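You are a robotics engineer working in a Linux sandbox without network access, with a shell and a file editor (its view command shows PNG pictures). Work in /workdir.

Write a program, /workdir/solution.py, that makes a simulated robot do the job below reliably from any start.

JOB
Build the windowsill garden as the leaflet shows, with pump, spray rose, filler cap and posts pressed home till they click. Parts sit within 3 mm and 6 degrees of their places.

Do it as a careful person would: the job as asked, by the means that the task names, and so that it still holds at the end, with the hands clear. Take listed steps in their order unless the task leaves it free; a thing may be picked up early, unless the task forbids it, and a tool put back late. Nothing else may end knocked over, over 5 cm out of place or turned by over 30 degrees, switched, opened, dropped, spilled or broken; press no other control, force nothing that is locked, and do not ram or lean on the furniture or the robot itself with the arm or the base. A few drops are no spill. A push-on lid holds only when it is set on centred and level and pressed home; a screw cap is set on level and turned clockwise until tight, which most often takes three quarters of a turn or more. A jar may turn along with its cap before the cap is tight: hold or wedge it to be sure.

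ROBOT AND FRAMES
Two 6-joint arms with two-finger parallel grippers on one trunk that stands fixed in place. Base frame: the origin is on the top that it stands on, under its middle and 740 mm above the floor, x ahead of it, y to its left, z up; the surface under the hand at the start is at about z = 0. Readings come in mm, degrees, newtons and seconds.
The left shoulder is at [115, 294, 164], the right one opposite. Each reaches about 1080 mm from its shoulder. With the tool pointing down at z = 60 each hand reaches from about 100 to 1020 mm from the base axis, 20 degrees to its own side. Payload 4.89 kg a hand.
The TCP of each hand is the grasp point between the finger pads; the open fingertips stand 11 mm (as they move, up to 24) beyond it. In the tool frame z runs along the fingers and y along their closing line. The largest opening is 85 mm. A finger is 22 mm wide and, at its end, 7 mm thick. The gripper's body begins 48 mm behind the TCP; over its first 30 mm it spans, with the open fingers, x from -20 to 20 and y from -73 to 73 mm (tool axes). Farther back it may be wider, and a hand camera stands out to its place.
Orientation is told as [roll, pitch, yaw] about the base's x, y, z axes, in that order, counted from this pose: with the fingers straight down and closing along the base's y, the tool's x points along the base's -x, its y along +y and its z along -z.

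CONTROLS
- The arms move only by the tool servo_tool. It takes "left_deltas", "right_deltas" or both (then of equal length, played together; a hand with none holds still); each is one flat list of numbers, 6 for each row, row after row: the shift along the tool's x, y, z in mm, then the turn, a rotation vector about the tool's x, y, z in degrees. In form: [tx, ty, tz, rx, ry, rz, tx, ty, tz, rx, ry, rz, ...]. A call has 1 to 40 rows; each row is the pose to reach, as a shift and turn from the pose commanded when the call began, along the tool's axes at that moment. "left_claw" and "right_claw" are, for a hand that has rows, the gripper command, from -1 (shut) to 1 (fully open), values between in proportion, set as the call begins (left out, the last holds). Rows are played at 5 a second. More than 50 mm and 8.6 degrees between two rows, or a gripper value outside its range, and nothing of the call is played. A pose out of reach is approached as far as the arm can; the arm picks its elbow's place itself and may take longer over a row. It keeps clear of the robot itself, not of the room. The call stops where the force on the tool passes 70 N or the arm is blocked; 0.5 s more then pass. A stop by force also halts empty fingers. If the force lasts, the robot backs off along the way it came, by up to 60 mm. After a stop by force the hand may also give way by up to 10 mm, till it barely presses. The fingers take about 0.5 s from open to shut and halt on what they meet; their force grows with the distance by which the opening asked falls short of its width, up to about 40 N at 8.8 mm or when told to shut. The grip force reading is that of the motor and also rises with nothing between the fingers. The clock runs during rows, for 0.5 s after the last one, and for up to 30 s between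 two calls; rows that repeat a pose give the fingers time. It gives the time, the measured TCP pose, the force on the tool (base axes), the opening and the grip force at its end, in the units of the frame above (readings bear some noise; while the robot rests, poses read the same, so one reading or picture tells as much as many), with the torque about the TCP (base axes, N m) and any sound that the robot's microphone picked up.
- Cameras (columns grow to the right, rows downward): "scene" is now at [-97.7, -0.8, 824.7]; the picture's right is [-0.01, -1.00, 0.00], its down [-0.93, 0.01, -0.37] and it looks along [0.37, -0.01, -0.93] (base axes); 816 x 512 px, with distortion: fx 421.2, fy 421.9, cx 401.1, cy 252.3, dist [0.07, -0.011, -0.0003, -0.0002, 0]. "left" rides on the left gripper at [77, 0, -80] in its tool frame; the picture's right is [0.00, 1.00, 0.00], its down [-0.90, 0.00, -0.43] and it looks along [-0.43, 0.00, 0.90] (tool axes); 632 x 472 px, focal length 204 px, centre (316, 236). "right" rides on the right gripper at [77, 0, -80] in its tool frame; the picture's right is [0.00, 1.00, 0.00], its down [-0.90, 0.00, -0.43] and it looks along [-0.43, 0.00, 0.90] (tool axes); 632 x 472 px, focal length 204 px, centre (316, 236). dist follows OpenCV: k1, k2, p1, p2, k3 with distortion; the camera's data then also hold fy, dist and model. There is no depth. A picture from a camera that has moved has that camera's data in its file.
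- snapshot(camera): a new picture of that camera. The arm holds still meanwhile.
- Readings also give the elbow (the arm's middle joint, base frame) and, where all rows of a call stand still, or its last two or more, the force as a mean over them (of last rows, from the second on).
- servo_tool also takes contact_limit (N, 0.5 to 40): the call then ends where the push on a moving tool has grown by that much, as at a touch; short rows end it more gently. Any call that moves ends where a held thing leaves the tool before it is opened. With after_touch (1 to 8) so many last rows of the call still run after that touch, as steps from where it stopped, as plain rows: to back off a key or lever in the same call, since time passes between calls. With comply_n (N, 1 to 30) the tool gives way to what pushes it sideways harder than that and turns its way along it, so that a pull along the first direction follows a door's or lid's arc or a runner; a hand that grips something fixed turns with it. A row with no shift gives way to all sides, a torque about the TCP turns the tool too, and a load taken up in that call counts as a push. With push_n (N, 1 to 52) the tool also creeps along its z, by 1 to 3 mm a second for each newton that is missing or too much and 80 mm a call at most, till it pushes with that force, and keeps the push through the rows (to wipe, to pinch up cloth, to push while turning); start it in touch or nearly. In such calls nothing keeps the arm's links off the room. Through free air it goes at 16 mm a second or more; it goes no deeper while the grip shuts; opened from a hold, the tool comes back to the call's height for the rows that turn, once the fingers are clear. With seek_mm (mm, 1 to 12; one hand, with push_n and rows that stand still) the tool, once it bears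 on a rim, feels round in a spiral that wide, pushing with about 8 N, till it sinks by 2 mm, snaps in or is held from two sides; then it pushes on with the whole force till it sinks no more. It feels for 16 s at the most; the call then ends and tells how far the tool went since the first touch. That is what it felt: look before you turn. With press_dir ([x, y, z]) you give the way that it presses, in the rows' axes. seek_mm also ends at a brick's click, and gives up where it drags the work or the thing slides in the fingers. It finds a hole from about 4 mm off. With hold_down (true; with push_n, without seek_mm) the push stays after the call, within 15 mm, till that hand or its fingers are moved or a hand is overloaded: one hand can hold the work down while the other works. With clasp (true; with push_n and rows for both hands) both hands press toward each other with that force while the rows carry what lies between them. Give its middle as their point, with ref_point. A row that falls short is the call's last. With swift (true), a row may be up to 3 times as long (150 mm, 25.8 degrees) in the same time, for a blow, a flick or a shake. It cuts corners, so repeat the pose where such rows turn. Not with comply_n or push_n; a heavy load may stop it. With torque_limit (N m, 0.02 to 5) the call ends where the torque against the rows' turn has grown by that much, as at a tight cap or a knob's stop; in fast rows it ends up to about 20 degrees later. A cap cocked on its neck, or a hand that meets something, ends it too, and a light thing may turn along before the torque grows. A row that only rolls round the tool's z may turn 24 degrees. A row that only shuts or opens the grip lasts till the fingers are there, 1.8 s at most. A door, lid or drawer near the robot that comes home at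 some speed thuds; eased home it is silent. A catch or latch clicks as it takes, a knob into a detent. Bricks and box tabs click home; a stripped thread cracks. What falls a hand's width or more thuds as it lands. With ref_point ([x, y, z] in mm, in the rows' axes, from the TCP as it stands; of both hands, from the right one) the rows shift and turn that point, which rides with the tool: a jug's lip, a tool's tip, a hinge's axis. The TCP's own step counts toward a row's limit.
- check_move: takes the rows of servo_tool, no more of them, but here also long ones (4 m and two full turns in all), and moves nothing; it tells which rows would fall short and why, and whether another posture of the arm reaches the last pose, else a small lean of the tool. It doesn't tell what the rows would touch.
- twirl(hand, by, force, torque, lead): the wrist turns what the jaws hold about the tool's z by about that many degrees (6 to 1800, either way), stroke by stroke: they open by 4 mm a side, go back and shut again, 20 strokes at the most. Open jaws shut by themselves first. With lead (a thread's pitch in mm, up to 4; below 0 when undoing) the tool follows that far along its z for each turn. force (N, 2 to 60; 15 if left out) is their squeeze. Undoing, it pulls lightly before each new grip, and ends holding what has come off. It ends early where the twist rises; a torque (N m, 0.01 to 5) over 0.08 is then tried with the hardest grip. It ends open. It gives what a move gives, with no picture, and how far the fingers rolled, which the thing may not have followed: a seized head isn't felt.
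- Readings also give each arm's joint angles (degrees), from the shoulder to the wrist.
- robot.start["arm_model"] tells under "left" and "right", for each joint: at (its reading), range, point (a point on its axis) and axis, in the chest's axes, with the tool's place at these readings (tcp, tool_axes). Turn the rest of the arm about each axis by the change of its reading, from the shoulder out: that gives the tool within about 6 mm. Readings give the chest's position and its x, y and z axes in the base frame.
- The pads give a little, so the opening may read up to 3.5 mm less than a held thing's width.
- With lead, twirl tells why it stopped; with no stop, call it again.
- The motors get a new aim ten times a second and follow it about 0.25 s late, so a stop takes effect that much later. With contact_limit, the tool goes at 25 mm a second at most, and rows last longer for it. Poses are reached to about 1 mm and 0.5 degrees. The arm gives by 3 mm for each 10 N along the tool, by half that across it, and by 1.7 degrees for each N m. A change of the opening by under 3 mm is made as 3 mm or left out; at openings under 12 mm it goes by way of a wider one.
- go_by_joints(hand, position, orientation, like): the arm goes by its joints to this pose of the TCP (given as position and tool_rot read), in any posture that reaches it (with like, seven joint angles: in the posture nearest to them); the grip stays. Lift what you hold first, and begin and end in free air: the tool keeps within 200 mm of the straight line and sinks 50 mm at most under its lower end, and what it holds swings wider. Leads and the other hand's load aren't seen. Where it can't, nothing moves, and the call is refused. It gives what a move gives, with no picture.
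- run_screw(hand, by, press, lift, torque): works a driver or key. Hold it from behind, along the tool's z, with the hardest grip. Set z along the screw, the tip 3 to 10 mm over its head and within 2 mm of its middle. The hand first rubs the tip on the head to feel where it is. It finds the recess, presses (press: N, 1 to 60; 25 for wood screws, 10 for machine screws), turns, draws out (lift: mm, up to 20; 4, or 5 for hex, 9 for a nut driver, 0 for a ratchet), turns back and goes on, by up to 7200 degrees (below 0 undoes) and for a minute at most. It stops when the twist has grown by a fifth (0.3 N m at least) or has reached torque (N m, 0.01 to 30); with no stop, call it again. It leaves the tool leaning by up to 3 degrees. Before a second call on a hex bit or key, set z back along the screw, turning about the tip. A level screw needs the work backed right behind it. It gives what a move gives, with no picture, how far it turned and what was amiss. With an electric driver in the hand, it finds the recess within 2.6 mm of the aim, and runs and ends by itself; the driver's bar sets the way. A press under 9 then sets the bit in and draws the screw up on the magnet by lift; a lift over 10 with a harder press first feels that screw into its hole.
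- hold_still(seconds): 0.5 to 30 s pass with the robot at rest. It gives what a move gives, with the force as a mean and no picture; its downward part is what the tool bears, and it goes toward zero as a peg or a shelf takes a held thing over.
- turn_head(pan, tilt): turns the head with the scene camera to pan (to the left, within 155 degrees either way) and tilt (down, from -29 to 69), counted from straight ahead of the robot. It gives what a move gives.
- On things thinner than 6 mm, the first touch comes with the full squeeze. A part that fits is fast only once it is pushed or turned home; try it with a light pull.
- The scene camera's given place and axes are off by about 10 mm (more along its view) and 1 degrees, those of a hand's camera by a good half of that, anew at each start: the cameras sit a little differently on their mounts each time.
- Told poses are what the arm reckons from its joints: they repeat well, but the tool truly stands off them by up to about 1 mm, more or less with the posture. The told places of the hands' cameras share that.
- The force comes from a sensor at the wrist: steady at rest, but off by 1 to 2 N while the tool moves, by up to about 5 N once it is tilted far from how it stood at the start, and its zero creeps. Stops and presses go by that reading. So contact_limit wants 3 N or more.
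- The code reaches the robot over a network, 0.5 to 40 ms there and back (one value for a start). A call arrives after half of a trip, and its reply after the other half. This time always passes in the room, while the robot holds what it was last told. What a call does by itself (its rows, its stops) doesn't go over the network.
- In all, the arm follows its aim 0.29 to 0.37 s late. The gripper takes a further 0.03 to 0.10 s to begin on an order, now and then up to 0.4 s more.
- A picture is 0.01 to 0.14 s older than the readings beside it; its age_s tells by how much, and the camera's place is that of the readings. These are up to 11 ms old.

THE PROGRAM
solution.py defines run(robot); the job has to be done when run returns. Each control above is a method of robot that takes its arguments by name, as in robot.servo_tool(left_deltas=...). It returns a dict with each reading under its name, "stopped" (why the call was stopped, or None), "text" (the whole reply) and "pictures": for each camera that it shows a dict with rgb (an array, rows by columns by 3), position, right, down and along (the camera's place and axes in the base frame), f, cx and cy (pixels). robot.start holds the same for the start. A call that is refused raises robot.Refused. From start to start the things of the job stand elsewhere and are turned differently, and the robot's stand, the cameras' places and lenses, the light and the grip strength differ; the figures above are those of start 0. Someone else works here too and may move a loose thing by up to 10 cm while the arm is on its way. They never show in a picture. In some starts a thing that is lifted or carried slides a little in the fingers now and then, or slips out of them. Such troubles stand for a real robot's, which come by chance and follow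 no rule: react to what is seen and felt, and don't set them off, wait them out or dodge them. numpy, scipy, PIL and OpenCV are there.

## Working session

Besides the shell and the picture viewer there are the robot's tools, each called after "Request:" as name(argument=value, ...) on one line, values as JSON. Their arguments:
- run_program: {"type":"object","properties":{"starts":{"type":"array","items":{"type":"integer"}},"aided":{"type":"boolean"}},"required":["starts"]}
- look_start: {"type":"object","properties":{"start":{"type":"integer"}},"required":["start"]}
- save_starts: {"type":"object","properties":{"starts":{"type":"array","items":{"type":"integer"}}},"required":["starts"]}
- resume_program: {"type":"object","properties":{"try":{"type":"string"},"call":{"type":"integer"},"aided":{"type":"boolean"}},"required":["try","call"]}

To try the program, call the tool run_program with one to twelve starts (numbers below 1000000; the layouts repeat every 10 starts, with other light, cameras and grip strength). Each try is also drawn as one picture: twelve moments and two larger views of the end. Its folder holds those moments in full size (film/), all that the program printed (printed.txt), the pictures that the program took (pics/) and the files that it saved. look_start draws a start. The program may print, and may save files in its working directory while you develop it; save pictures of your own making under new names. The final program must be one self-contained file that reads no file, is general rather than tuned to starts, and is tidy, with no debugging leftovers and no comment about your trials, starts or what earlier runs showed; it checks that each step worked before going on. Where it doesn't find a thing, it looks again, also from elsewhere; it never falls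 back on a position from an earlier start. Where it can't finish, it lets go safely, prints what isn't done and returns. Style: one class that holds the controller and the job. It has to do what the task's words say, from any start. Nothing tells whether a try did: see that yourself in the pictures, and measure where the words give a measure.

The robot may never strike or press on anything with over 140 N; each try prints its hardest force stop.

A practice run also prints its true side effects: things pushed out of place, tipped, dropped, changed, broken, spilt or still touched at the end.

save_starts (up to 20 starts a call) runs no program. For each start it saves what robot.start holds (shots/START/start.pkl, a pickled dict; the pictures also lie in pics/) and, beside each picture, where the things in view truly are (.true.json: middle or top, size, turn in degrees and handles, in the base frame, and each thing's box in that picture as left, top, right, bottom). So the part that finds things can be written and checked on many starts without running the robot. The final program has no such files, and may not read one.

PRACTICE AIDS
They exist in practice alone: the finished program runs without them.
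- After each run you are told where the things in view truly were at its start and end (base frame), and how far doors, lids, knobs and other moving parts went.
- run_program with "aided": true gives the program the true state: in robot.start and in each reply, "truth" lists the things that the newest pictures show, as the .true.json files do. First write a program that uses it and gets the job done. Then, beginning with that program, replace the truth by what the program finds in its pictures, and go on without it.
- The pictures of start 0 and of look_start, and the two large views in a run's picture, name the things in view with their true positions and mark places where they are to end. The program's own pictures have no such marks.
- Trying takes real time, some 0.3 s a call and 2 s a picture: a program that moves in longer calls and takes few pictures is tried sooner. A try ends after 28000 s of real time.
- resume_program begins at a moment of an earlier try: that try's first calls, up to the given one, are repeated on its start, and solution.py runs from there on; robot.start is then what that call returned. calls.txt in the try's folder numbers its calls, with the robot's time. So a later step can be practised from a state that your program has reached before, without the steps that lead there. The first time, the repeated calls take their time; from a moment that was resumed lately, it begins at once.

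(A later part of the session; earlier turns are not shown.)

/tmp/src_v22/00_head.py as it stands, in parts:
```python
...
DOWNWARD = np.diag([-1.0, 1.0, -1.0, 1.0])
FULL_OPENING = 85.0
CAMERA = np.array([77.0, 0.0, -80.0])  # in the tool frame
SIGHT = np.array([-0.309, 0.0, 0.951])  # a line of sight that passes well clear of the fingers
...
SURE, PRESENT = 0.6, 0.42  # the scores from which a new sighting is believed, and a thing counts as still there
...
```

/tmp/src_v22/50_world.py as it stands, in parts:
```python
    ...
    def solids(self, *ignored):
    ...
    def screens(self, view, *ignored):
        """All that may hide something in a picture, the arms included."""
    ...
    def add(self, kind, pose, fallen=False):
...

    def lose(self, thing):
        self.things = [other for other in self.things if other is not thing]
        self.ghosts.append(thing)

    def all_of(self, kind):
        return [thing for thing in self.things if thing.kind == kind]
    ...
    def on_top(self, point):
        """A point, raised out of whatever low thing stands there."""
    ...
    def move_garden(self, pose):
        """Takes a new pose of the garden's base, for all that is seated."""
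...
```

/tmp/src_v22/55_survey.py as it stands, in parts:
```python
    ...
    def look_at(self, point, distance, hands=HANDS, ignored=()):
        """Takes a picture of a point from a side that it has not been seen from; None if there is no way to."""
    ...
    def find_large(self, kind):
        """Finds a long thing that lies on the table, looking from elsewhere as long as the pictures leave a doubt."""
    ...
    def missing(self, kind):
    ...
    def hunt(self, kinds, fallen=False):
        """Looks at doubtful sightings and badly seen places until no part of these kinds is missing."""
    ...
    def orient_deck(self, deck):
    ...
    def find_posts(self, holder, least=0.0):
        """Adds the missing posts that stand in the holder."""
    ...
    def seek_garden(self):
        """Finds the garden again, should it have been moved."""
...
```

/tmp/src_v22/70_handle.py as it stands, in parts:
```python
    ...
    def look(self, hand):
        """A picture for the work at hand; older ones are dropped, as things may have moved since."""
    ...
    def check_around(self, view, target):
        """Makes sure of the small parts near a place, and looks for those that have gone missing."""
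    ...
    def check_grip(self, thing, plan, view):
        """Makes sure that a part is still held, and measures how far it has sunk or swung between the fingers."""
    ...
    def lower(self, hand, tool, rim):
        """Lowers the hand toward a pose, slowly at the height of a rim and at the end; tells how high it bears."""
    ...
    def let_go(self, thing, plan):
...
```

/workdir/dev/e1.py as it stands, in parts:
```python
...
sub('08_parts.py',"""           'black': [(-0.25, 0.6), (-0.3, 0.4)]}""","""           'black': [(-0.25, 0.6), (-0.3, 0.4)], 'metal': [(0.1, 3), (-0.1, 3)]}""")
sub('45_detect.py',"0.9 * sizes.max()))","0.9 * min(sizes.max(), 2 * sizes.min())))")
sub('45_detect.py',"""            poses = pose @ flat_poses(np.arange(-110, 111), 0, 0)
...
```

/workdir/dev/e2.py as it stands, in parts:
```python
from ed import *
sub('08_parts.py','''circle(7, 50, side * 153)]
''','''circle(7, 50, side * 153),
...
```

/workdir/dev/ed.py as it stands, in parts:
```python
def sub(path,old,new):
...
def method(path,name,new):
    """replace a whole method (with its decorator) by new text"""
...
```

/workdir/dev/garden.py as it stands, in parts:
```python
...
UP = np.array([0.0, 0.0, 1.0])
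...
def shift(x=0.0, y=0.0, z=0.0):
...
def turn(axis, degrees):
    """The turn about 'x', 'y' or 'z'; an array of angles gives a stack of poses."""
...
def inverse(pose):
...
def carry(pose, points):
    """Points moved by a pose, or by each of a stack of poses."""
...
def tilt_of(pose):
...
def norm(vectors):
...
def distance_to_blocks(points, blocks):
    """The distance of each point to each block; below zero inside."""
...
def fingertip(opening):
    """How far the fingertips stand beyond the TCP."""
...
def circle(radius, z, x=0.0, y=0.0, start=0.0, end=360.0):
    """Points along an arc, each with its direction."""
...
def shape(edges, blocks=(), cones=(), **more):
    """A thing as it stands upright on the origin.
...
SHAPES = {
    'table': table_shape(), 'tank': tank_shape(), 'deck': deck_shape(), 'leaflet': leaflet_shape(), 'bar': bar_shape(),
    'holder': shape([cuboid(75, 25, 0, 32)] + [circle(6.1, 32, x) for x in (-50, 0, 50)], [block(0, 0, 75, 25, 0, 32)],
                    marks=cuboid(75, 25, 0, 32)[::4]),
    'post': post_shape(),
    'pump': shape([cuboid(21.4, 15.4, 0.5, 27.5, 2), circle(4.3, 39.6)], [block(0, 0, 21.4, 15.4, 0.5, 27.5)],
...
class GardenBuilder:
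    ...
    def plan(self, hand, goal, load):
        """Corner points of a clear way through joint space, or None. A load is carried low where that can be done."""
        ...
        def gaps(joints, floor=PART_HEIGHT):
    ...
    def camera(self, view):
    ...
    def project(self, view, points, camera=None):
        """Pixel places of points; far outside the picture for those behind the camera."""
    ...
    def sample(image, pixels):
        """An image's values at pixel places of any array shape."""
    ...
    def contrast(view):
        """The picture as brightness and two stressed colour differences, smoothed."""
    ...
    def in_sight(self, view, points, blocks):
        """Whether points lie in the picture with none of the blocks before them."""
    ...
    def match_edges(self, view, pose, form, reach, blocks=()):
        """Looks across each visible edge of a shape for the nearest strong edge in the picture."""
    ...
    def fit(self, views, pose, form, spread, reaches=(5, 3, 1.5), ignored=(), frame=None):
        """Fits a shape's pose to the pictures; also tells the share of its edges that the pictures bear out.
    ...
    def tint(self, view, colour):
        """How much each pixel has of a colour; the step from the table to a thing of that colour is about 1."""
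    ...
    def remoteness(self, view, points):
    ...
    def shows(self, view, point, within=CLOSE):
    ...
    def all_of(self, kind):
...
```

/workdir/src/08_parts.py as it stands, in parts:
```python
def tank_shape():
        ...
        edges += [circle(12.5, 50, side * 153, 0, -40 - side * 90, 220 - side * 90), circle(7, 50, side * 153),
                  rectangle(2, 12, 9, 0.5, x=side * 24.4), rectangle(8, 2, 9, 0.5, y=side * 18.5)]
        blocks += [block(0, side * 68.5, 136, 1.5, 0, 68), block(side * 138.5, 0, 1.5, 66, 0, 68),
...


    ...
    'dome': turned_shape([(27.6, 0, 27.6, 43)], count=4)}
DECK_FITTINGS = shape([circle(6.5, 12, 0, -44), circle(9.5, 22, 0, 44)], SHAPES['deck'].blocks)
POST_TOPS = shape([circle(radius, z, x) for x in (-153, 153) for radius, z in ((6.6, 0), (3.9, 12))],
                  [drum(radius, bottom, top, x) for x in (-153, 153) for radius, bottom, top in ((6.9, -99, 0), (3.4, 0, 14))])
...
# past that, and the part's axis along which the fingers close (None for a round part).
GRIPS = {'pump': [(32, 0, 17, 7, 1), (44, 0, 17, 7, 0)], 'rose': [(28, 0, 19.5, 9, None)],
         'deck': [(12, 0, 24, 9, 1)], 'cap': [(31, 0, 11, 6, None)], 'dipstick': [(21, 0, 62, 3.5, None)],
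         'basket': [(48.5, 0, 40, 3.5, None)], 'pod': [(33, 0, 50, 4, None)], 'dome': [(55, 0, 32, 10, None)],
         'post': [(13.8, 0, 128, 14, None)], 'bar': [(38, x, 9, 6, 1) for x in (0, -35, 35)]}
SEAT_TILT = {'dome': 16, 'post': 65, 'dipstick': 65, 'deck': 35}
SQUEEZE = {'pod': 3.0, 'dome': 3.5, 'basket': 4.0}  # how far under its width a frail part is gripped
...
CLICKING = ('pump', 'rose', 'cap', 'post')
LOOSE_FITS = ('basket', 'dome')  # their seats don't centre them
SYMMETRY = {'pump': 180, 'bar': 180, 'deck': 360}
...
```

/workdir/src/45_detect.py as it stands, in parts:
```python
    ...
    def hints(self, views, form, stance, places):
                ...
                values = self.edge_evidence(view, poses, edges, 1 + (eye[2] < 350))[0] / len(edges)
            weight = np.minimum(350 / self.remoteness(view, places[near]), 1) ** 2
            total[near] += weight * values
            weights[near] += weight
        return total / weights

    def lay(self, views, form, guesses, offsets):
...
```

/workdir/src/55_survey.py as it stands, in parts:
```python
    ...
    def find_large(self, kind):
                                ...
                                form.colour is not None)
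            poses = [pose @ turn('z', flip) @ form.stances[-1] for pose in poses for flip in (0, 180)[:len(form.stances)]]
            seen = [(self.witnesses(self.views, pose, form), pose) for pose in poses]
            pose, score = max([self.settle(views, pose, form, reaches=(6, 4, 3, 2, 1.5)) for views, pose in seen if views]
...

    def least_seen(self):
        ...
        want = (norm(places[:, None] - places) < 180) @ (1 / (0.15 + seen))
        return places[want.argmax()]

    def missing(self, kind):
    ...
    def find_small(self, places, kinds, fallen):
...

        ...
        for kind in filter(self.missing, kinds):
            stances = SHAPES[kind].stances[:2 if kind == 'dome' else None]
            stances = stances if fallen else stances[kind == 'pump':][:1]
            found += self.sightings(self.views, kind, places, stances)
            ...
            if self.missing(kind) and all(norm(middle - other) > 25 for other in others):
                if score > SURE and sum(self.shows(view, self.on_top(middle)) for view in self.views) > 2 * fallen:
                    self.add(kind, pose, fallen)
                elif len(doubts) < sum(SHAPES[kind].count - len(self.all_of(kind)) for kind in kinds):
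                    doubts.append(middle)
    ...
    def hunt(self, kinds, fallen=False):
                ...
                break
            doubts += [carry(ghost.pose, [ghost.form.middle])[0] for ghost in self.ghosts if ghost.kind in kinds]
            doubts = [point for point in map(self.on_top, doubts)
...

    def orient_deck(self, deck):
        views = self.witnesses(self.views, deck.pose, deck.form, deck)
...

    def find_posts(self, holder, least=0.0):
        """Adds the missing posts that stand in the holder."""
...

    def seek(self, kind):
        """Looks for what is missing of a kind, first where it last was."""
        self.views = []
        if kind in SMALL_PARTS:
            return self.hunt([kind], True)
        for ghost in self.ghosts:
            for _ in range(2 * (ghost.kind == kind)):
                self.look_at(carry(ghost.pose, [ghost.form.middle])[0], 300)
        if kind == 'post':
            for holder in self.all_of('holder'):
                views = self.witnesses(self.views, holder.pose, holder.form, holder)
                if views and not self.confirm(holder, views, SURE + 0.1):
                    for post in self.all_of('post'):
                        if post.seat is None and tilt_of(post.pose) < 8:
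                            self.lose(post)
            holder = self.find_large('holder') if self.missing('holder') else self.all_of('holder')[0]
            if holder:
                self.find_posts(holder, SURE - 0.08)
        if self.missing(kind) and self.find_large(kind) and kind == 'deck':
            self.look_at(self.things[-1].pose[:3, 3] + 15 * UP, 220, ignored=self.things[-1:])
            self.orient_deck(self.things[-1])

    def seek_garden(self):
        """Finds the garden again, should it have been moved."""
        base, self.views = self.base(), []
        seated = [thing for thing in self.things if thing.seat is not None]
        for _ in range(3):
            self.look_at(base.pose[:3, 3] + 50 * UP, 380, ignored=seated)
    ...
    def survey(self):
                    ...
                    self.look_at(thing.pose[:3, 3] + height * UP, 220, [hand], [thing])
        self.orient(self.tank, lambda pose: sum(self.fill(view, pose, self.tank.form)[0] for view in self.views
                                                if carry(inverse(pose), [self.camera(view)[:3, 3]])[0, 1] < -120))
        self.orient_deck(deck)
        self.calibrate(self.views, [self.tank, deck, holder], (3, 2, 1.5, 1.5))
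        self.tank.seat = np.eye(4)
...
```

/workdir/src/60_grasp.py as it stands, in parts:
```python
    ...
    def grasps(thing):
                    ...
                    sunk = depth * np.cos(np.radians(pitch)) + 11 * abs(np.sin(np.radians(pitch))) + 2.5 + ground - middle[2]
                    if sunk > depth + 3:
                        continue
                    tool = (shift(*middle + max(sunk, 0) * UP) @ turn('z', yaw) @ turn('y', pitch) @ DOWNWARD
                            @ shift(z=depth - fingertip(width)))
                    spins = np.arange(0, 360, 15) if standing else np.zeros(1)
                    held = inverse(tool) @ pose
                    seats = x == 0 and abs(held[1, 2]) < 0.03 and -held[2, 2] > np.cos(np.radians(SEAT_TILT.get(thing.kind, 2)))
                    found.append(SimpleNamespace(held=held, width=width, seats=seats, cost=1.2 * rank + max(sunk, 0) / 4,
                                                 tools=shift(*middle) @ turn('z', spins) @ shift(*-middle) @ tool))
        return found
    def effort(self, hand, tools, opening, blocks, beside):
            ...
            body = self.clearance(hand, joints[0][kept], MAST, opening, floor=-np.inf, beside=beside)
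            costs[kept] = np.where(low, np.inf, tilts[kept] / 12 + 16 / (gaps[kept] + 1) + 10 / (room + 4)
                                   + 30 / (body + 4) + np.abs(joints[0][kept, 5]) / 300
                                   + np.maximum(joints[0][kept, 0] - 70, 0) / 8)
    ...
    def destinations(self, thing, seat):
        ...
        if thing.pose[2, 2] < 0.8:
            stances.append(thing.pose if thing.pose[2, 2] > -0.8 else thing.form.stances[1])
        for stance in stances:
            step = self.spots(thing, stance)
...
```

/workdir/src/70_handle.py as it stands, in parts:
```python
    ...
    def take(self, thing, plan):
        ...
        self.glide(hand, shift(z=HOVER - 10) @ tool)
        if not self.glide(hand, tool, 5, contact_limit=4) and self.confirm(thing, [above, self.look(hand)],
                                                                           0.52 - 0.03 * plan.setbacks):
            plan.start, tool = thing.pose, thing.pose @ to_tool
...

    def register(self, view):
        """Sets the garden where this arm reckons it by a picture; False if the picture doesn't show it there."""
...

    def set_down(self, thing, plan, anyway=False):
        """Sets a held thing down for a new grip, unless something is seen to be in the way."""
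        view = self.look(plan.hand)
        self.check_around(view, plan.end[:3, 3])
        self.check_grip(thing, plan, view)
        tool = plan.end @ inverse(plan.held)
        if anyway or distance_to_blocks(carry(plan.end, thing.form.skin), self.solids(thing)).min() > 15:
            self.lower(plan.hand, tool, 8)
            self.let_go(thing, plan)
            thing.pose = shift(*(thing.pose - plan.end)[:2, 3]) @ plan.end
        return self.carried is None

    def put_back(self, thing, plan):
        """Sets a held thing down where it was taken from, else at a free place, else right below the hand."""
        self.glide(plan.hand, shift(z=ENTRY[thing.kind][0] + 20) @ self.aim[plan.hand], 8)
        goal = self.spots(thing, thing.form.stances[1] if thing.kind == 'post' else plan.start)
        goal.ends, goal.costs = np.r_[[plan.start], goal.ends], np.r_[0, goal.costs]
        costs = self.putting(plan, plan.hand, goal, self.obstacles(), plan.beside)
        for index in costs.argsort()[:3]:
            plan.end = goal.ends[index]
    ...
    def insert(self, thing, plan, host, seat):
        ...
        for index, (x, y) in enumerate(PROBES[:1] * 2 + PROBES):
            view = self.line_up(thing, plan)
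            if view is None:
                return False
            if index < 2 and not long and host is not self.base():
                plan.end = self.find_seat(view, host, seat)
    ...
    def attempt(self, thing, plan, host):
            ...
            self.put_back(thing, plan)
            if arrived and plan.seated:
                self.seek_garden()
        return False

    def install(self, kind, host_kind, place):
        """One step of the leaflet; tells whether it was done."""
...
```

```bash
cd /workdir/dev; export OMP_NUM_THREADS=1; cat > t47.py <<'EOF'
from meas import *
import time,re
r='021_start42'
g,V=loadrun(r,'state13.pkl',only=lambda v:v.tag=='look_at' and 1101<v.call<1935)
groups=[]
for u,v in zip(V,V[1:]):
    if v.rgb is not None:
        if u.rgb is None: groups.append([])
        groups[-1].append(v)
f=SHAPES['dome']
for G_ in groups:
  for n in (3,8):
    if n>len(G_): continue
    views=G_[:n]; v=views[0]; t=time.time()
    g.things=[NS(kind=k,form=SHAPES[k],pose=p,seat=np.eye(4) if k in('deck','tank') else None) for k,p in v.things]; g.tank=g.things[0]
    T={tuple(t['centre']):t['tilt'] for v in views for t in v.truth if 'dome' in t['name'] and all(norm(t['centre']-carry(d.pose,[f.middle])[0])>10 for d in g.all_of('dome'))}
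    S=g.sightings(views,'dome',g.landing_places(),f.stances[:2]); out=[]
    for s,k,q in S:
        m=carry(q,[f.middle])[0]; out.append(f"{s:.2f}{m.round().astype(int)}t{tilt_of(q):.0f}n{sum(g.shows(v,m) for v in views)}"+'*'*any(norm(m-c)<15 for c in T))
    print(v.index,n,T,*out,f'{time.time()-t:.0f}s')
EOF
python3 t47.py
```

```text
232 3 {(319.0, 153.0, 95.0): 0} 0.90[320 153  94]t0n3* 3s
247 3 {(502.0, -173.0, 22.0): 180} 0.73[ 502 -174   22]t0n1* 0.40[259  21  95]t0n1 2s
261 3 {(-121.0, -148.0, 22.0): 0} 0.66[-121 -147   22]t0n2* 0.43[-77  16  22]t0n0 2s
261 8 {(-121.0, -148.0, 22.0): 0} 0.54[-121 -146   22]t0n3* 0.50[223  69 101]t90n1 0.49[-171  476   28]t90n0 0.39[-61 354  22]t0n0 0.44[-117  465   28]t90n0 0.51[-197  102   28]t90n0 0.40[265  46 101]t90n1 6s
280 3 {(-121.0, -148.0, 22.0): 0, (443.0, 424.0, 28.0): 90} 0.89[-121 -148   22]t0n1* 0.41[-325 -138   28]t90n0 0.62[  93 -319   28]t90n0 0.44[-22  67  28]t90n0 3s
280 8 {(-121.0, -148.0, 22.0): 0, (443.0, 424.0, 28.0): 90} 0.85[-121 -148   22]t0n1* 0.35[-15  52  28]t90n1 0.42[ -31 -468   28]t90n0 0.48[211 -39  28]t90n0 0.41[-325 -138   28]t90n0 6s
302 3 {(-121.0, -148.0, 22.0): 0} 2s
302 8 {(-121.0, -148.0, 22.0): 0} 0.46[-32 410  28]t90n0 0.60[-242  399   28]t90n0 0.73[-159  466   28]t90n0 0.49[-237  391   28]t90n0 5s
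321 3 {(-121.0, -148.0, 22.0): 0, (423.0, 340.0, 28.0): 90} 0.40[862 333  28]t90n1 0.45[799 303  28]t90n1 2s
321 8 {(-121.0, -148.0, 22.0): 0, (423.0, 340.0, 28.0): 90} 0.91[-121 -149   22]t0n1* 0.85[424 340  28]t90n3* 0.78[-341 -144   28]t90n0 0.39[110 -11  28]t90n1 0.63[  94 -230   28]t90n1 0.36[  12 -305   28]t90n1 5s
341 3 {(-121.0, -148.0, 22.0): 0} 0.95[-121 -147   22]t0n0* 0.44[-21 -60  28]t90n0 0.51[ -41 -225   28]t90n0 0.37[229 341  28]t90n0 0.43[  38 -196   22]t0n0 0.43[ -38 -215   28]t90n0 4s
341 8 {(-121.0, -148.0, 22.0): 0} 0.88[-120 -148   22]t0n1* 0.37[229 341  28]t90n0 0.61[554 -28  28]t90n0 0.55[236   2 101]t90n1 0.36[306 322  28]t90n1 6s
361 3 {(-121.0, -148.0, 22.0): 0} 0.62[320 146 101]t90n0 1s
361 8 {(-121.0, -148.0, 22.0): 0} 0.40[211 -35  28]t90n2 0.45[-60  33  28]t90n0 5s
385 3 {(-121.0, -148.0, 22.0): 0} 0.41[751 290  28]t90n2 0.44[802 330  28]t90n2 3s
385 8 {(-121.0, -148.0, 22.0): 0} 0.43[269  20 100]t90n1 0.56[ 132 -164   28]t90n0 0.36[322 182  28]t90n2 0.46[589 -35  28]t90n0 4s
401 3 {(-121.0, -147.0, 22.0): 0} 0.63[-122 -148   22]t0n2* 0.50[ 141 -392   22]t0n0 2s
401 8 {(-121.0, -147.0, 22.0): 0} 0.52[-122 -148   22]t0n3* 0.44[-117  474   28]t90n0 0.47[-111  425   28]t90n0 0.42[-51 345  22]t0n0 0.37[273  23 100]t90n0 0.47[-47 460  28]t90n0 0.50[ 141 -392   22]t0n0 6s
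419 3 {(-121.0, -147.0, 22.0): 0} 0.59[-121 -148   22]t0n2* 0.47[207 -56  28]t90n0 3s
```

```bash
cd /workdir/dev; export OMP_NUM_THREADS=1; cat > t48.py <<'EOF'
from meas import *
r='021_start42'; f=SHAPES['dome']; ims=[]
g,V=loadrun(r,'state13.pkl',only=lambda v:280<=v.index<330)
for a,c in((280,(443,424,28)),(321,(423,340,28))):
    views=V[a:a+3]; v=views[0]
    g.things=[NS(kind=k,form=SHAPES[k],pose=p,seat=np.eye(4) if k in('deck','tank') else None) for k,p in v.things]; g.tank=g.things[0]
    P=g.landing_places(); R=[g.hints(views,f,s,P) for s in f.stances[:2]]; near=norm(P[:,:2]-c[:2])<12
    print([(x[near].max().round(2),x.max().round(2),(x>x[near].max()).sum()) for x in R],[g.remoteness(v,np.array(c)).round() for v in V[a:a+8]])
    for v in views[:2]:
        im=v.rgb[:,:,::-1].copy(); cv2.circle(im,tuple(g.project(v,np.array(c,float)).astype(int)),35,(0,0,255),1)
        for k in np.argsort(-R[1])[:60]: cv2.circle(im,tuple(g.project(v,P[k]+28*UP).astype(int)),2,(0,255,255),-1)
        ims.append(im)
sheet(ims,2)
EOF
python3 t48.py
```

```text
[(np.float64(0.0), np.float64(0.42), np.int64(17812)), (np.float64(0.0), np.float64(0.24), np.int64(18394))] [np.float64(4219.0), np.float64(3601.0), np.float64(6021.0), np.float64(3614.0), np.float64(6257.0), np.float64(965.0), np.float64(1270.0), np.float64(1391.0)]
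[(np.float64(0.18), np.float64(0.18), np.int64(0)), (np.float64(0.18), np.float64(0.23), np.int64(69))] [np.float64(168.0), np.float64(1140.0), np.float64(442.0), np.float64(903.0), np.float64(186.0), np.float64(183.0), np.float64(629.0), np.float64(1613.0)]
```

View /workdir/dev/m1.png

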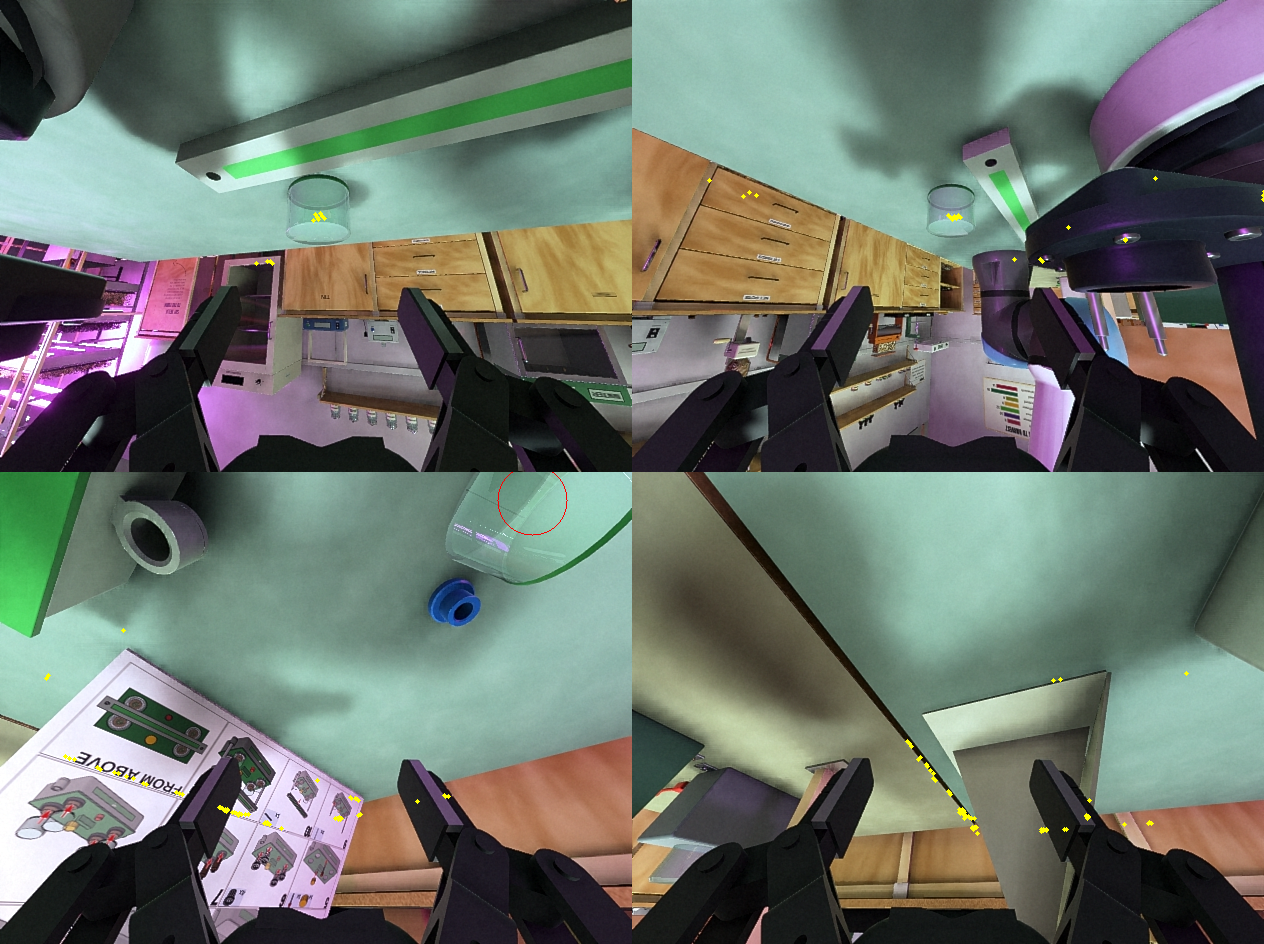

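```bash
cd /workdir/dev; export OMP_NUM_THREADS=1; cat > t49.py <<'EOF'
from meas import *
f=SHAPES['dome']; flip=shift(z=43)@turn('x',180); ims=[]
def rim(g,views,pose):
    out=[]
    for v in views:
        P=carry(pose,np.array([circle(27,z)[:,:3]*[s,s,1] for z in (0.5,2) for s in (0.97,1.01)])); px=g.project(v,P)
        c=g.sample(g.contrast(v),px); t=g.sample(g.tint(v,'green'),px)
        out.append([np.log(c[...,0].min(0)+12).mean(),t.max(0).mean()])
    return np.mean(out,0)
def test(g,views,pose,name,show=False):
    views=g.witnesses(views,pose,f,*g.all_of('dome'))
    if not views: return
    pose,s=g.settle(views,pose,f,*g.all_of('dome')); a,b=rim(g,views,pose),rim(g,views,pose@flip); print(name,len(views),round(s,2),(a-b).round(2),end=' ; ')
    if show: ims.extend([draw(g,v,[(pose,shape([circle(30,21)],f.blocks,hollow=True))],size=(250,250)) for v in views[:4]])
g,V=loadrun('021_start42','state13.pkl',only=lambda v:247<=v.index<330 and v.tag=='look_at')
test(g,V[247:252],shift(502,-173)@f.stances[2],'down',1)
for a,b,k in((280,296,297),(321,337,338)):
    test(g,[v for v in V[a:b] if v.rgb is not None],[p for n,p in V[k].things if n=='dome' and 45<tilt_of(p)<135][0],'lying',1)
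print()
for r in ['020_start31','020_start34','020_start38','020_start39','021_start42','021_start43','021_start45','021_start47']:
    g,V=loadrun(r,'state0.pkl',only=lambda v:v.index<30)
    for d in g.all_of('dome'): test(g,V[:30],d.pose,r[-2:])
    print()
sheet(ims,4)
EOF
python3 t49.py
```

```text
down 3 0.83 [0.04 0.02] ; lying 3 0.82 [ 0.14 -0.43] ; lying 3 0.85 [-0.23  0.31] ; 
31 4 0.85 [-0.35  0.23] ; 31 4 0.86 [-0.25  0.07] ; 31 3 0.85 [-0.33  0.13] ; 31 3 0.92 [-0.28  0.1 ] ; 
34 4 0.93 [-0.11  0.1 ] ; 34 4 0.96 [-0.23  0.08] ; 34 1 0.84 [-0.09  0.  ] ; 34 1 0.85 [0.01 0.01] ; 
38 4 0.95 [-0.26  0.1 ] ; 38 2 0.89 [-0.16  0.14] ; 38 1 0.86 [0.17 0.  ] ; 38 1 0.97 [-0.07  0.  ] ; 
39 4 0.9 [-0.34  0.17] ; 39 2 0.93 [-0.25  0.13] ; 39 2 0.89 [-0.1   0.11] ; 39 3 0.87 [-0.29  0.19] ; 
42 4 0.84 [-0.14  0.06] ; 42 4 0.9 [-0.24  0.1 ] ; 42 3 0.64 [-0.14  0.09] ; 42 1 0.63 [-0.12  0.  ] ; 
43 4 0.9 [-0.4   0.24] ; 43 4 0.96 [-0.43  0.22] ; 43 1 0.91 [-0.09  0.13] ; 43 1 0.72 [-0.2   0.03] ; 
45 4 0.82 [-0.3   0.12] ; 45 4 0.83 [-0.19  0.03] ; 45 1 0.82 [0. 0.] ; 45 1 0.7 [-0.18  0.  ] ; 
47 2 0.9 [-0.27  0.07] ; 47 1 0.87 [-0.07  0.02] ; 47 1 0.82 [-0.21  0.  ] ; 47 1 0.72 [0.03 0.  ] ; 
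```

View /workdir/dev/m1.png

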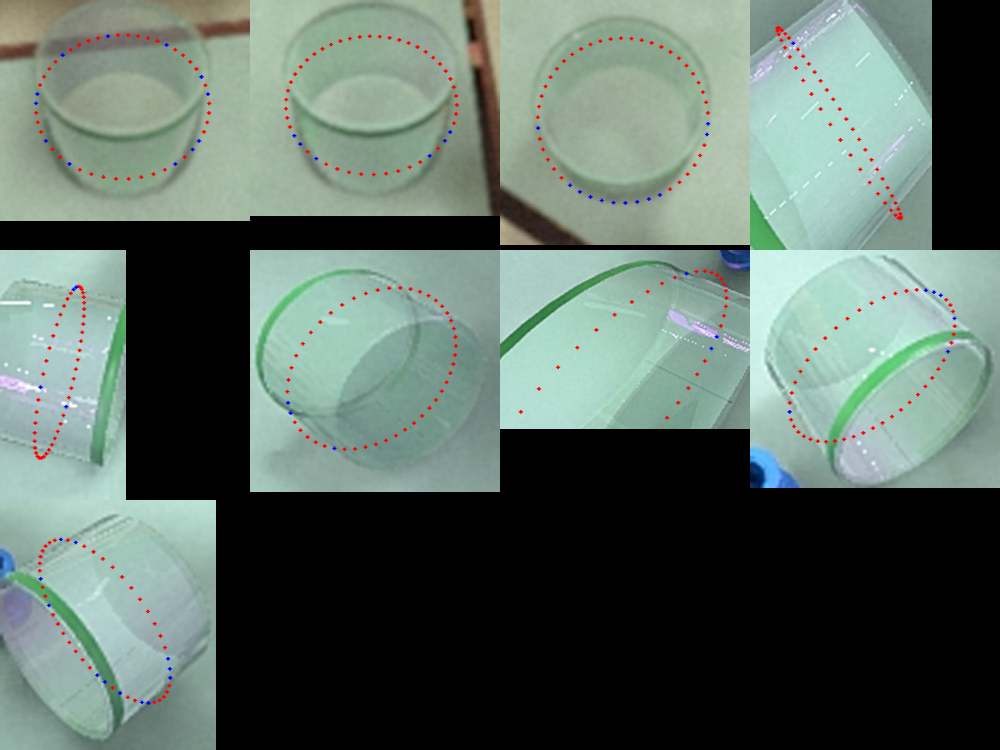

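```bash
cd /workdir/dev; export OMP_NUM_THREADS=1; cat > e3.py <<'EOF'
from ed import *
sub('08_parts.py','x=side * 24.4','x=side * 24.7')
sub('08_parts.py',"""DECK_FITTINGS = shape([circle(6.5, 12, 0, -44), circle(9.5, 22, 0, 44)], SHAPES['deck'].blocks)
""","""# For parts that look much the same when they are turned over or round: that turn, and the marks that tell it.
TELLING = {'deck': (turn('z', 180), shape([circle(6.5, 12, 0, -44), circle(9.5, 22, 0, 44)], SHAPES['deck'].blocks)),
           'cap': (shift(z=17.5) @ DOWNWARD, shape([circle(11.4, 0)], SHAPES['cap'].blocks)),
           'dome': (shift(z=43) @ DOWNWARD, shape([circle(27.6, 2)], SHAPES['dome'].blocks, colour='green')),
           'post': (shift(z=163) @ DOWNWARD, shape([circle(6.9, 148)], SHAPES['post'].blocks, SHAPES['post'].cones[2:]))}
""")
sub('08_parts.py',"""GRIPS = {'pump': [(32, 0, 17, 7, 1), (44, 0, 17, 7, 0)], 'rose': [(28, 0, 19.5, 9, None)],
         'deck': [(12, 0, 24, 9, 1)], 'cap': [(31, 0, 11, 6, None)], 'dipstick': [(21, 0, 62, 3.5, None)],
         'basket': [(48.5, 0, 40, 3.5, None)], 'pod': [(33, 0, 50, 4, None)], 'dome': [(55, 0, 32, 10, None)],
         'post': [(13.8, 0, 128, 14, None)], 'bar': [(38, x, 9, 6, 1) for x in (0, -35, 35)]}
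""","""GRIPS = {'pump': [(32, 0, 17, 7, 1), (44, 0, 17, 7, 0), (39.6, 0, 20, 7, 2)],
         'rose': [(28, 0, 19.5, 9, None), (25, 0, 12.5, 9, 2)],
         'deck': [(12, 0, 24, 9, 1)],
         'cap': [(31, 0, 11, 6, None), (17.5, 0, 9, 9, 2)],
         'dipstick': [(21, 0, 62, 3.5, None), (69, 0, 34.5, 5, 2)],
         'basket': [(48.5, 0, 40, 3.5, None), (46, 0, 23, 17, 2)],
         'pod': [(33, 0, 50, 4, None)],
         'dome': [(55, 0, 32, 10, None), (43, 0, 21.5, 0, 2)],
         'post': [(13.8, 0, 128, 14, None), (13.8, 0, 80, 4, None)],
         'bar': [(38, x, 9, 6, 1) for x in (0, -35, 35)]}
""")
sub('08_parts.py',"LOOSE_FITS = ('basket', 'dome')","LOOSE_FITS = ('basket', 'pod', 'dome')")
# grasps: the palm must be clear of the part; lengthwise grips only as a last resort
sub('60_grasp.py',"""                    if sunk > depth + 3:
                        continue
                    tool = (shift(*middle + max(sunk, 0) * UP) @ turn('z', yaw) @ turn('y', pitch) @ DOWNWARD
                            @ shift(z=depth - fingertip(width)))
                    spins = np.arange(0, 360, 15) if standing else np.zeros(1)
                    held = inverse(tool) @ pose
""","""                    tool = (shift(*middle + max(sunk, 0) * UP) @ turn('z', yaw) @ turn('y', pitch) @ DOWNWARD
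                            @ shift(z=depth - fingertip(width)))
                    held = inverse(tool) @ pose
                    if sunk > depth + 3 or distance_to_blocks(carry(inverse(held), [PALM]), thing.form.blocks).min() < 25:
                        continue
                    spins = np.arange(0, 360, 15) if standing else np.zeros(1)
""")
sub('00_head.py',"CAMERA = np.array([77.0, 0.0, -80.0])  # in the tool frame","CAMERA, PALM = np.array([77.0, 0.0, -80.0]), np.array([0.0, 0.0, -65.0])  # in the tool frame")
sub('60_grasp.py',"""            costs[kept] = np.where(low, np.inf, tilts[kept] / 12 + 16 / (gaps[kept] + 1) + 10 / (room + 4)
""","""            sight = carry(tools[kept], np.linspace(CAMERA, (fingertip(opening) - 8) * UP, 16)[:-2])
            blind = distance_to_blocks(sight, blocks).min(axis=(1, 2)) < 4
            costs[kept] = np.where(low, np.inf, tilts[kept] / 12 + 16 / (gaps[kept] + 1) + 10 / (room + 4) + 5 * blind
""")
sub('60_grasp.py',"else thing.form.stances[1])\n        for stance","else turn('y', 90))\n        for stance")
# hints: leave out what is hidden
sub('45_detect.py',"""            weight = np.minimum(350 / self.remoteness(view, places[near]), 1) ** 2
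""","""            weight = np.minimum(350 / self.remoteness(view, places[near]), 1) ** 2
            striking = np.flatnonzero(values > (0.2 if form.colour else 0.08))
            for some in np.array_split(striking, len(striking) // 200 + 1):
                weight[some] *= self.in_sight(view, places[near][some] + middle, self.screens(view))
""")
# orientation
method('55_survey.py','orient','''
    def orient(self, thing):
        """Turns a thing over or round if the pictures show its telling marks that way."""
        flip, marks = TELLING[thing.kind]
        views = self.witnesses(self.views, thing.pose, thing.form, thing)

        def evidence(pose):
            matches = [self.match_edges(view, pose, marks, 1.5, self.screens(view, thing)) for view in views]
            if marks.colour:
                return sum(self.sample(self.tint(match.view, marks.colour), match.pixels).sum() for match in matches)
            return (self.support(matches) - PRESENT) * sum(len(match.edges) for match in matches)

        turned = self.settle(views, thing.pose @ flip, thing.form, thing)[0] if views else thing.pose
        thing.pose = max((thing.pose, turned), key=evidence)
''')
s=open('/workdir/src/55_survey.py').read(); a=s.index('    def orient_deck'); b=s.index('    def find_posts'); open('/workdir/src/55_survey.py','w').write(s[:a]+s[b:])
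sub('55_survey.py',"""        self.orient(self.tank, lambda pose: sum(self.fill(view, pose, self.tank.form)[0] for view in self.views
                                                if carry(inverse(pose), [self.camera(view)[:3, 3]])[0, 1] < -120))
        self.orient_deck(deck)
""","""        self.tank.pose = max(self.tank.pose @ turn('z', [0, 180]), key=lambda pose: sum(
            self.fill(view, pose, self.tank.form)[0] for view in self.views if (inverse(pose) @ self.camera(view))[1, 3] < -120))
        self.orient(deck)
""")
method('55_survey.py','seek','''
    def seek(self, kind):
        """Looks for what is missing of a kind, first where it last was."""
        self.views = []
        for ghost in self.ghosts:
            for _ in range(2 * (ghost.kind == kind and kind not in SMALL_PARTS)):
                self.look_at(self.on_top(carry(ghost.pose, [ghost.form.middle])[0]), 300)
        if kind == 'post':
            self.seek_holder()
        if kind not in LONG_PARTS:
            self.hunt([kind], True)
        elif self.find_large(kind) and kind == 'deck':
            self.look_at(self.things[-1].pose[:3, 3] + 15 * UP, 220, ignored=self.things[-1:])
            self.orient(self.things[-1])

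    def seek_holder(self):
        """Looks for missing posts in their holder, which may have been moved."""
        for holder in self.all_of('holder'):
            views = self.witnesses(self.views, holder.pose, holder.form, holder)
            if views and not self.confirm(holder, views[:1], SURE):
                for post in self.all_of('post'):
                    if post.seat is None and tilt_of(post.pose) < 8:
                        self.lose(post)
        holder = self.find_large('holder') if self.missing('holder') else self.all_of('holder')[0]
        if holder:
            self.find_posts(holder, SURE - 0.08)
''')
sub('55_survey.py',"""            poses = [pose @ turn('z', flip) @ form.stances[-1] for pose in poses for flip in (0, 180)[:len(form.stances)]]
""","")
sub('55_survey.py',"""        return places[want.argmax()]
""","""        for ghost in self.ghosts[-1:]:
            want /= 300 + norm(places - ghost.pose[:3, 3])
        return places[want.argmax()]
""")
sub('55_survey.py',"""            stances = SHAPES[kind].stances[:2 if kind == 'dome' else None]
""","""            stances = SHAPES[kind].stances[kind == 'post':2 if kind == 'dome' else None]
""")
sub('55_survey.py',"""                if score > SURE and sum(self.shows(view, self.on_top(middle)) for view in self.views) > 2 * fallen:
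                    self.add(kind, pose, fallen)
""","""                sides = sum(self.shows(view, self.on_top(middle)) for view in self.views)
                if sides > 2 * fallen and score > SURE - 0.03 * fallen * min(sides - 1, 4):
                    thing = self.add(kind, pose, fallen)
                    if fallen and kind in TELLING and (kind != 'dome' or tilt_of(pose) > 30):
                        self.orient(thing)
""")
sub('55_survey.py',"for ghost in self.ghosts if ghost.kind in kinds]","for ghost in self.ghosts[::-1] if ghost.kind in kinds]")
method('70_handle.py','confirm','''
    def confirm(self, thing, views, least=PRESENT - 0.06):
        """Fits a loose thing to fresh pictures, and counts it as lost if the last one should show it and doesn't."""
        pose, score = self.settle(views, thing.pose, thing.form, thing)
        if len(views) > 1:
            score = self.settle(views[-1:], pose, thing.form, thing, reaches=(1.5,))[1]
        shown = self.in_sight(views[-1], carry(pose, thing.form.skin), self.screens(views[-1], thing))
        if score < least and shown.sum() > 8:
            self.lose(thing)
            return False
        thing.pose = pose
        return True
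''')
sub('70_handle.py',""" and self.confirm(thing, [above, self.look(hand)],
                                                                           0.52 - 0.03 * plan.setbacks):""",""" and self.confirm(thing, [above, self.look(hand)]):""")
method('70_handle.py','register','''
    def register(self, view, trusted=True):
        """Sets the garden where this arm reckons it by a picture; False if the picture doesn't show it there."""
        base = self.base()
        grounded = shift(z=-self.tank.pose[2, 3]) @ base.pose
        pose, support = self.fit([view], grounded, base.form, (2, 2, 1, 0, 0, 1), (4, 2.5, 1.5), [base])
        if trusted and support > 0.45:
            self.move_garden(pose)
        return support > 0.45
''')
method('70_handle.py','line_up','''
    def line_up(self, thing, plan, high):
        """Takes a fresh picture of a held part and the garden; None if the garden is not where it was.

        Only from high up does the camera see enough of the garden to place it.
        """
        view, place = self.look(plan.hand), inverse(self.tank.pose) @ plan.end
        self.check_grip(thing, plan, view)
        if thing.kind not in LONG_PARTS and not self.register(view, high):
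            return None
        plan.end = self.tank.pose @ place
        return view
''')
sub('70_handle.py',"view = self.line_up(thing, plan)","view = self.line_up(thing, plan, index == 0)")
sub('70_handle.py',"not long and host is not self.base():","not long and host.kind != 'deck':")
sub('70_handle.py',"ENTRY[thing.kind][0] + 20)","ENTRY[thing.kind][0] + 75)")
method('70_handle.py','set_down','''
    def set_down(self, thing, plan, anyway=False):
        """Sets a held thing down for a new grip, unless something is seen or felt to be in the way.

        What may then roll or topple counts as lost, so that it is looked at anew.
        """
        view = self.look(plan.hand)
        self.check_around(view, plan.end[:3, 3])
        self.check_grip(thing, plan, view)
        tool = plan.end @ inverse(plan.held)
        if anyway or distance_to_blocks(carry(plan.end, thing.form.skin), self.solids(thing)).min() > 15:
            landed = self.lower(plan.hand, tool, 8) < 12
            if landed or anyway:
                self.let_go(thing, plan)
                thing.pose = shift(*(thing.pose - plan.end)[:2, 3]) @ plan.end
                if not landed or thing.form.round and abs(thing.pose[2, 2]) < 0.9:
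                    self.lose(thing)
        return self.carried is None
''')
sub('70_handle.py',"""            if arrived and plan.seated:
                self.seek_garden()
""","""            if arrived and plan.seated:
                self.seek_garden()
                if thing.fallen:
                    self.lose(thing)
""")
method('50_world.py','lose','''
    def lose(self, thing):
        self.things = [other for other in self.things if other is not thing]
        self.ghosts = [ghost for ghost in self.ghosts if ghost is not thing] + [thing]
''')
EOF
python3 e3.py; ./build.sh; cat t10.py
```

```text
1870 dev/garden.py
from meas import *
import harness,time
def world(s):
    d=pickle.load(open(f'world{s}.pkl','rb')); g=GardenBuilder(NS(start=d['state'])); harness.restore(g,d); return g
if __name__=='__main__':
  for s in map(int,sys.argv[1:]):
    g=world(s); out=[]; t0=time.time()
    for kind,host,P in STEPS:
        seat=g.tank.pose@shift(*P)
        for k in range(4):
            L=sorted([t for t in g.all_of(kind) if t.seat is None],key=lambda t:norm(t.pose[:2,3]-[60,0])); c=None
            for t in L:
                c=g.choose(t,seat,0)
                if c: break
                out.append(f'NONE-{kind}{t.pose[:2,3].round()}')
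            if not c: L[0].pose=seat; L[0].seat=seat; break
            tl=np.degrees(np.arccos(-c.tool[2,2]))
            out.append(f"{kind[:3]}{'' if c.seated else '>'}{c.hand[0].upper()}{c.cost:.0f}"+(f't{tl:.0f}' if tl>1 else '')+('' if c.beside[0]==PARKED[0] else f'p{c.beside[0]:.0f}'))
            t.pose=c.end
            if c.seated: t.seat=seat; break
    print(s,*out,f'{time.time()-t0:.0f}s',flush=True)
```

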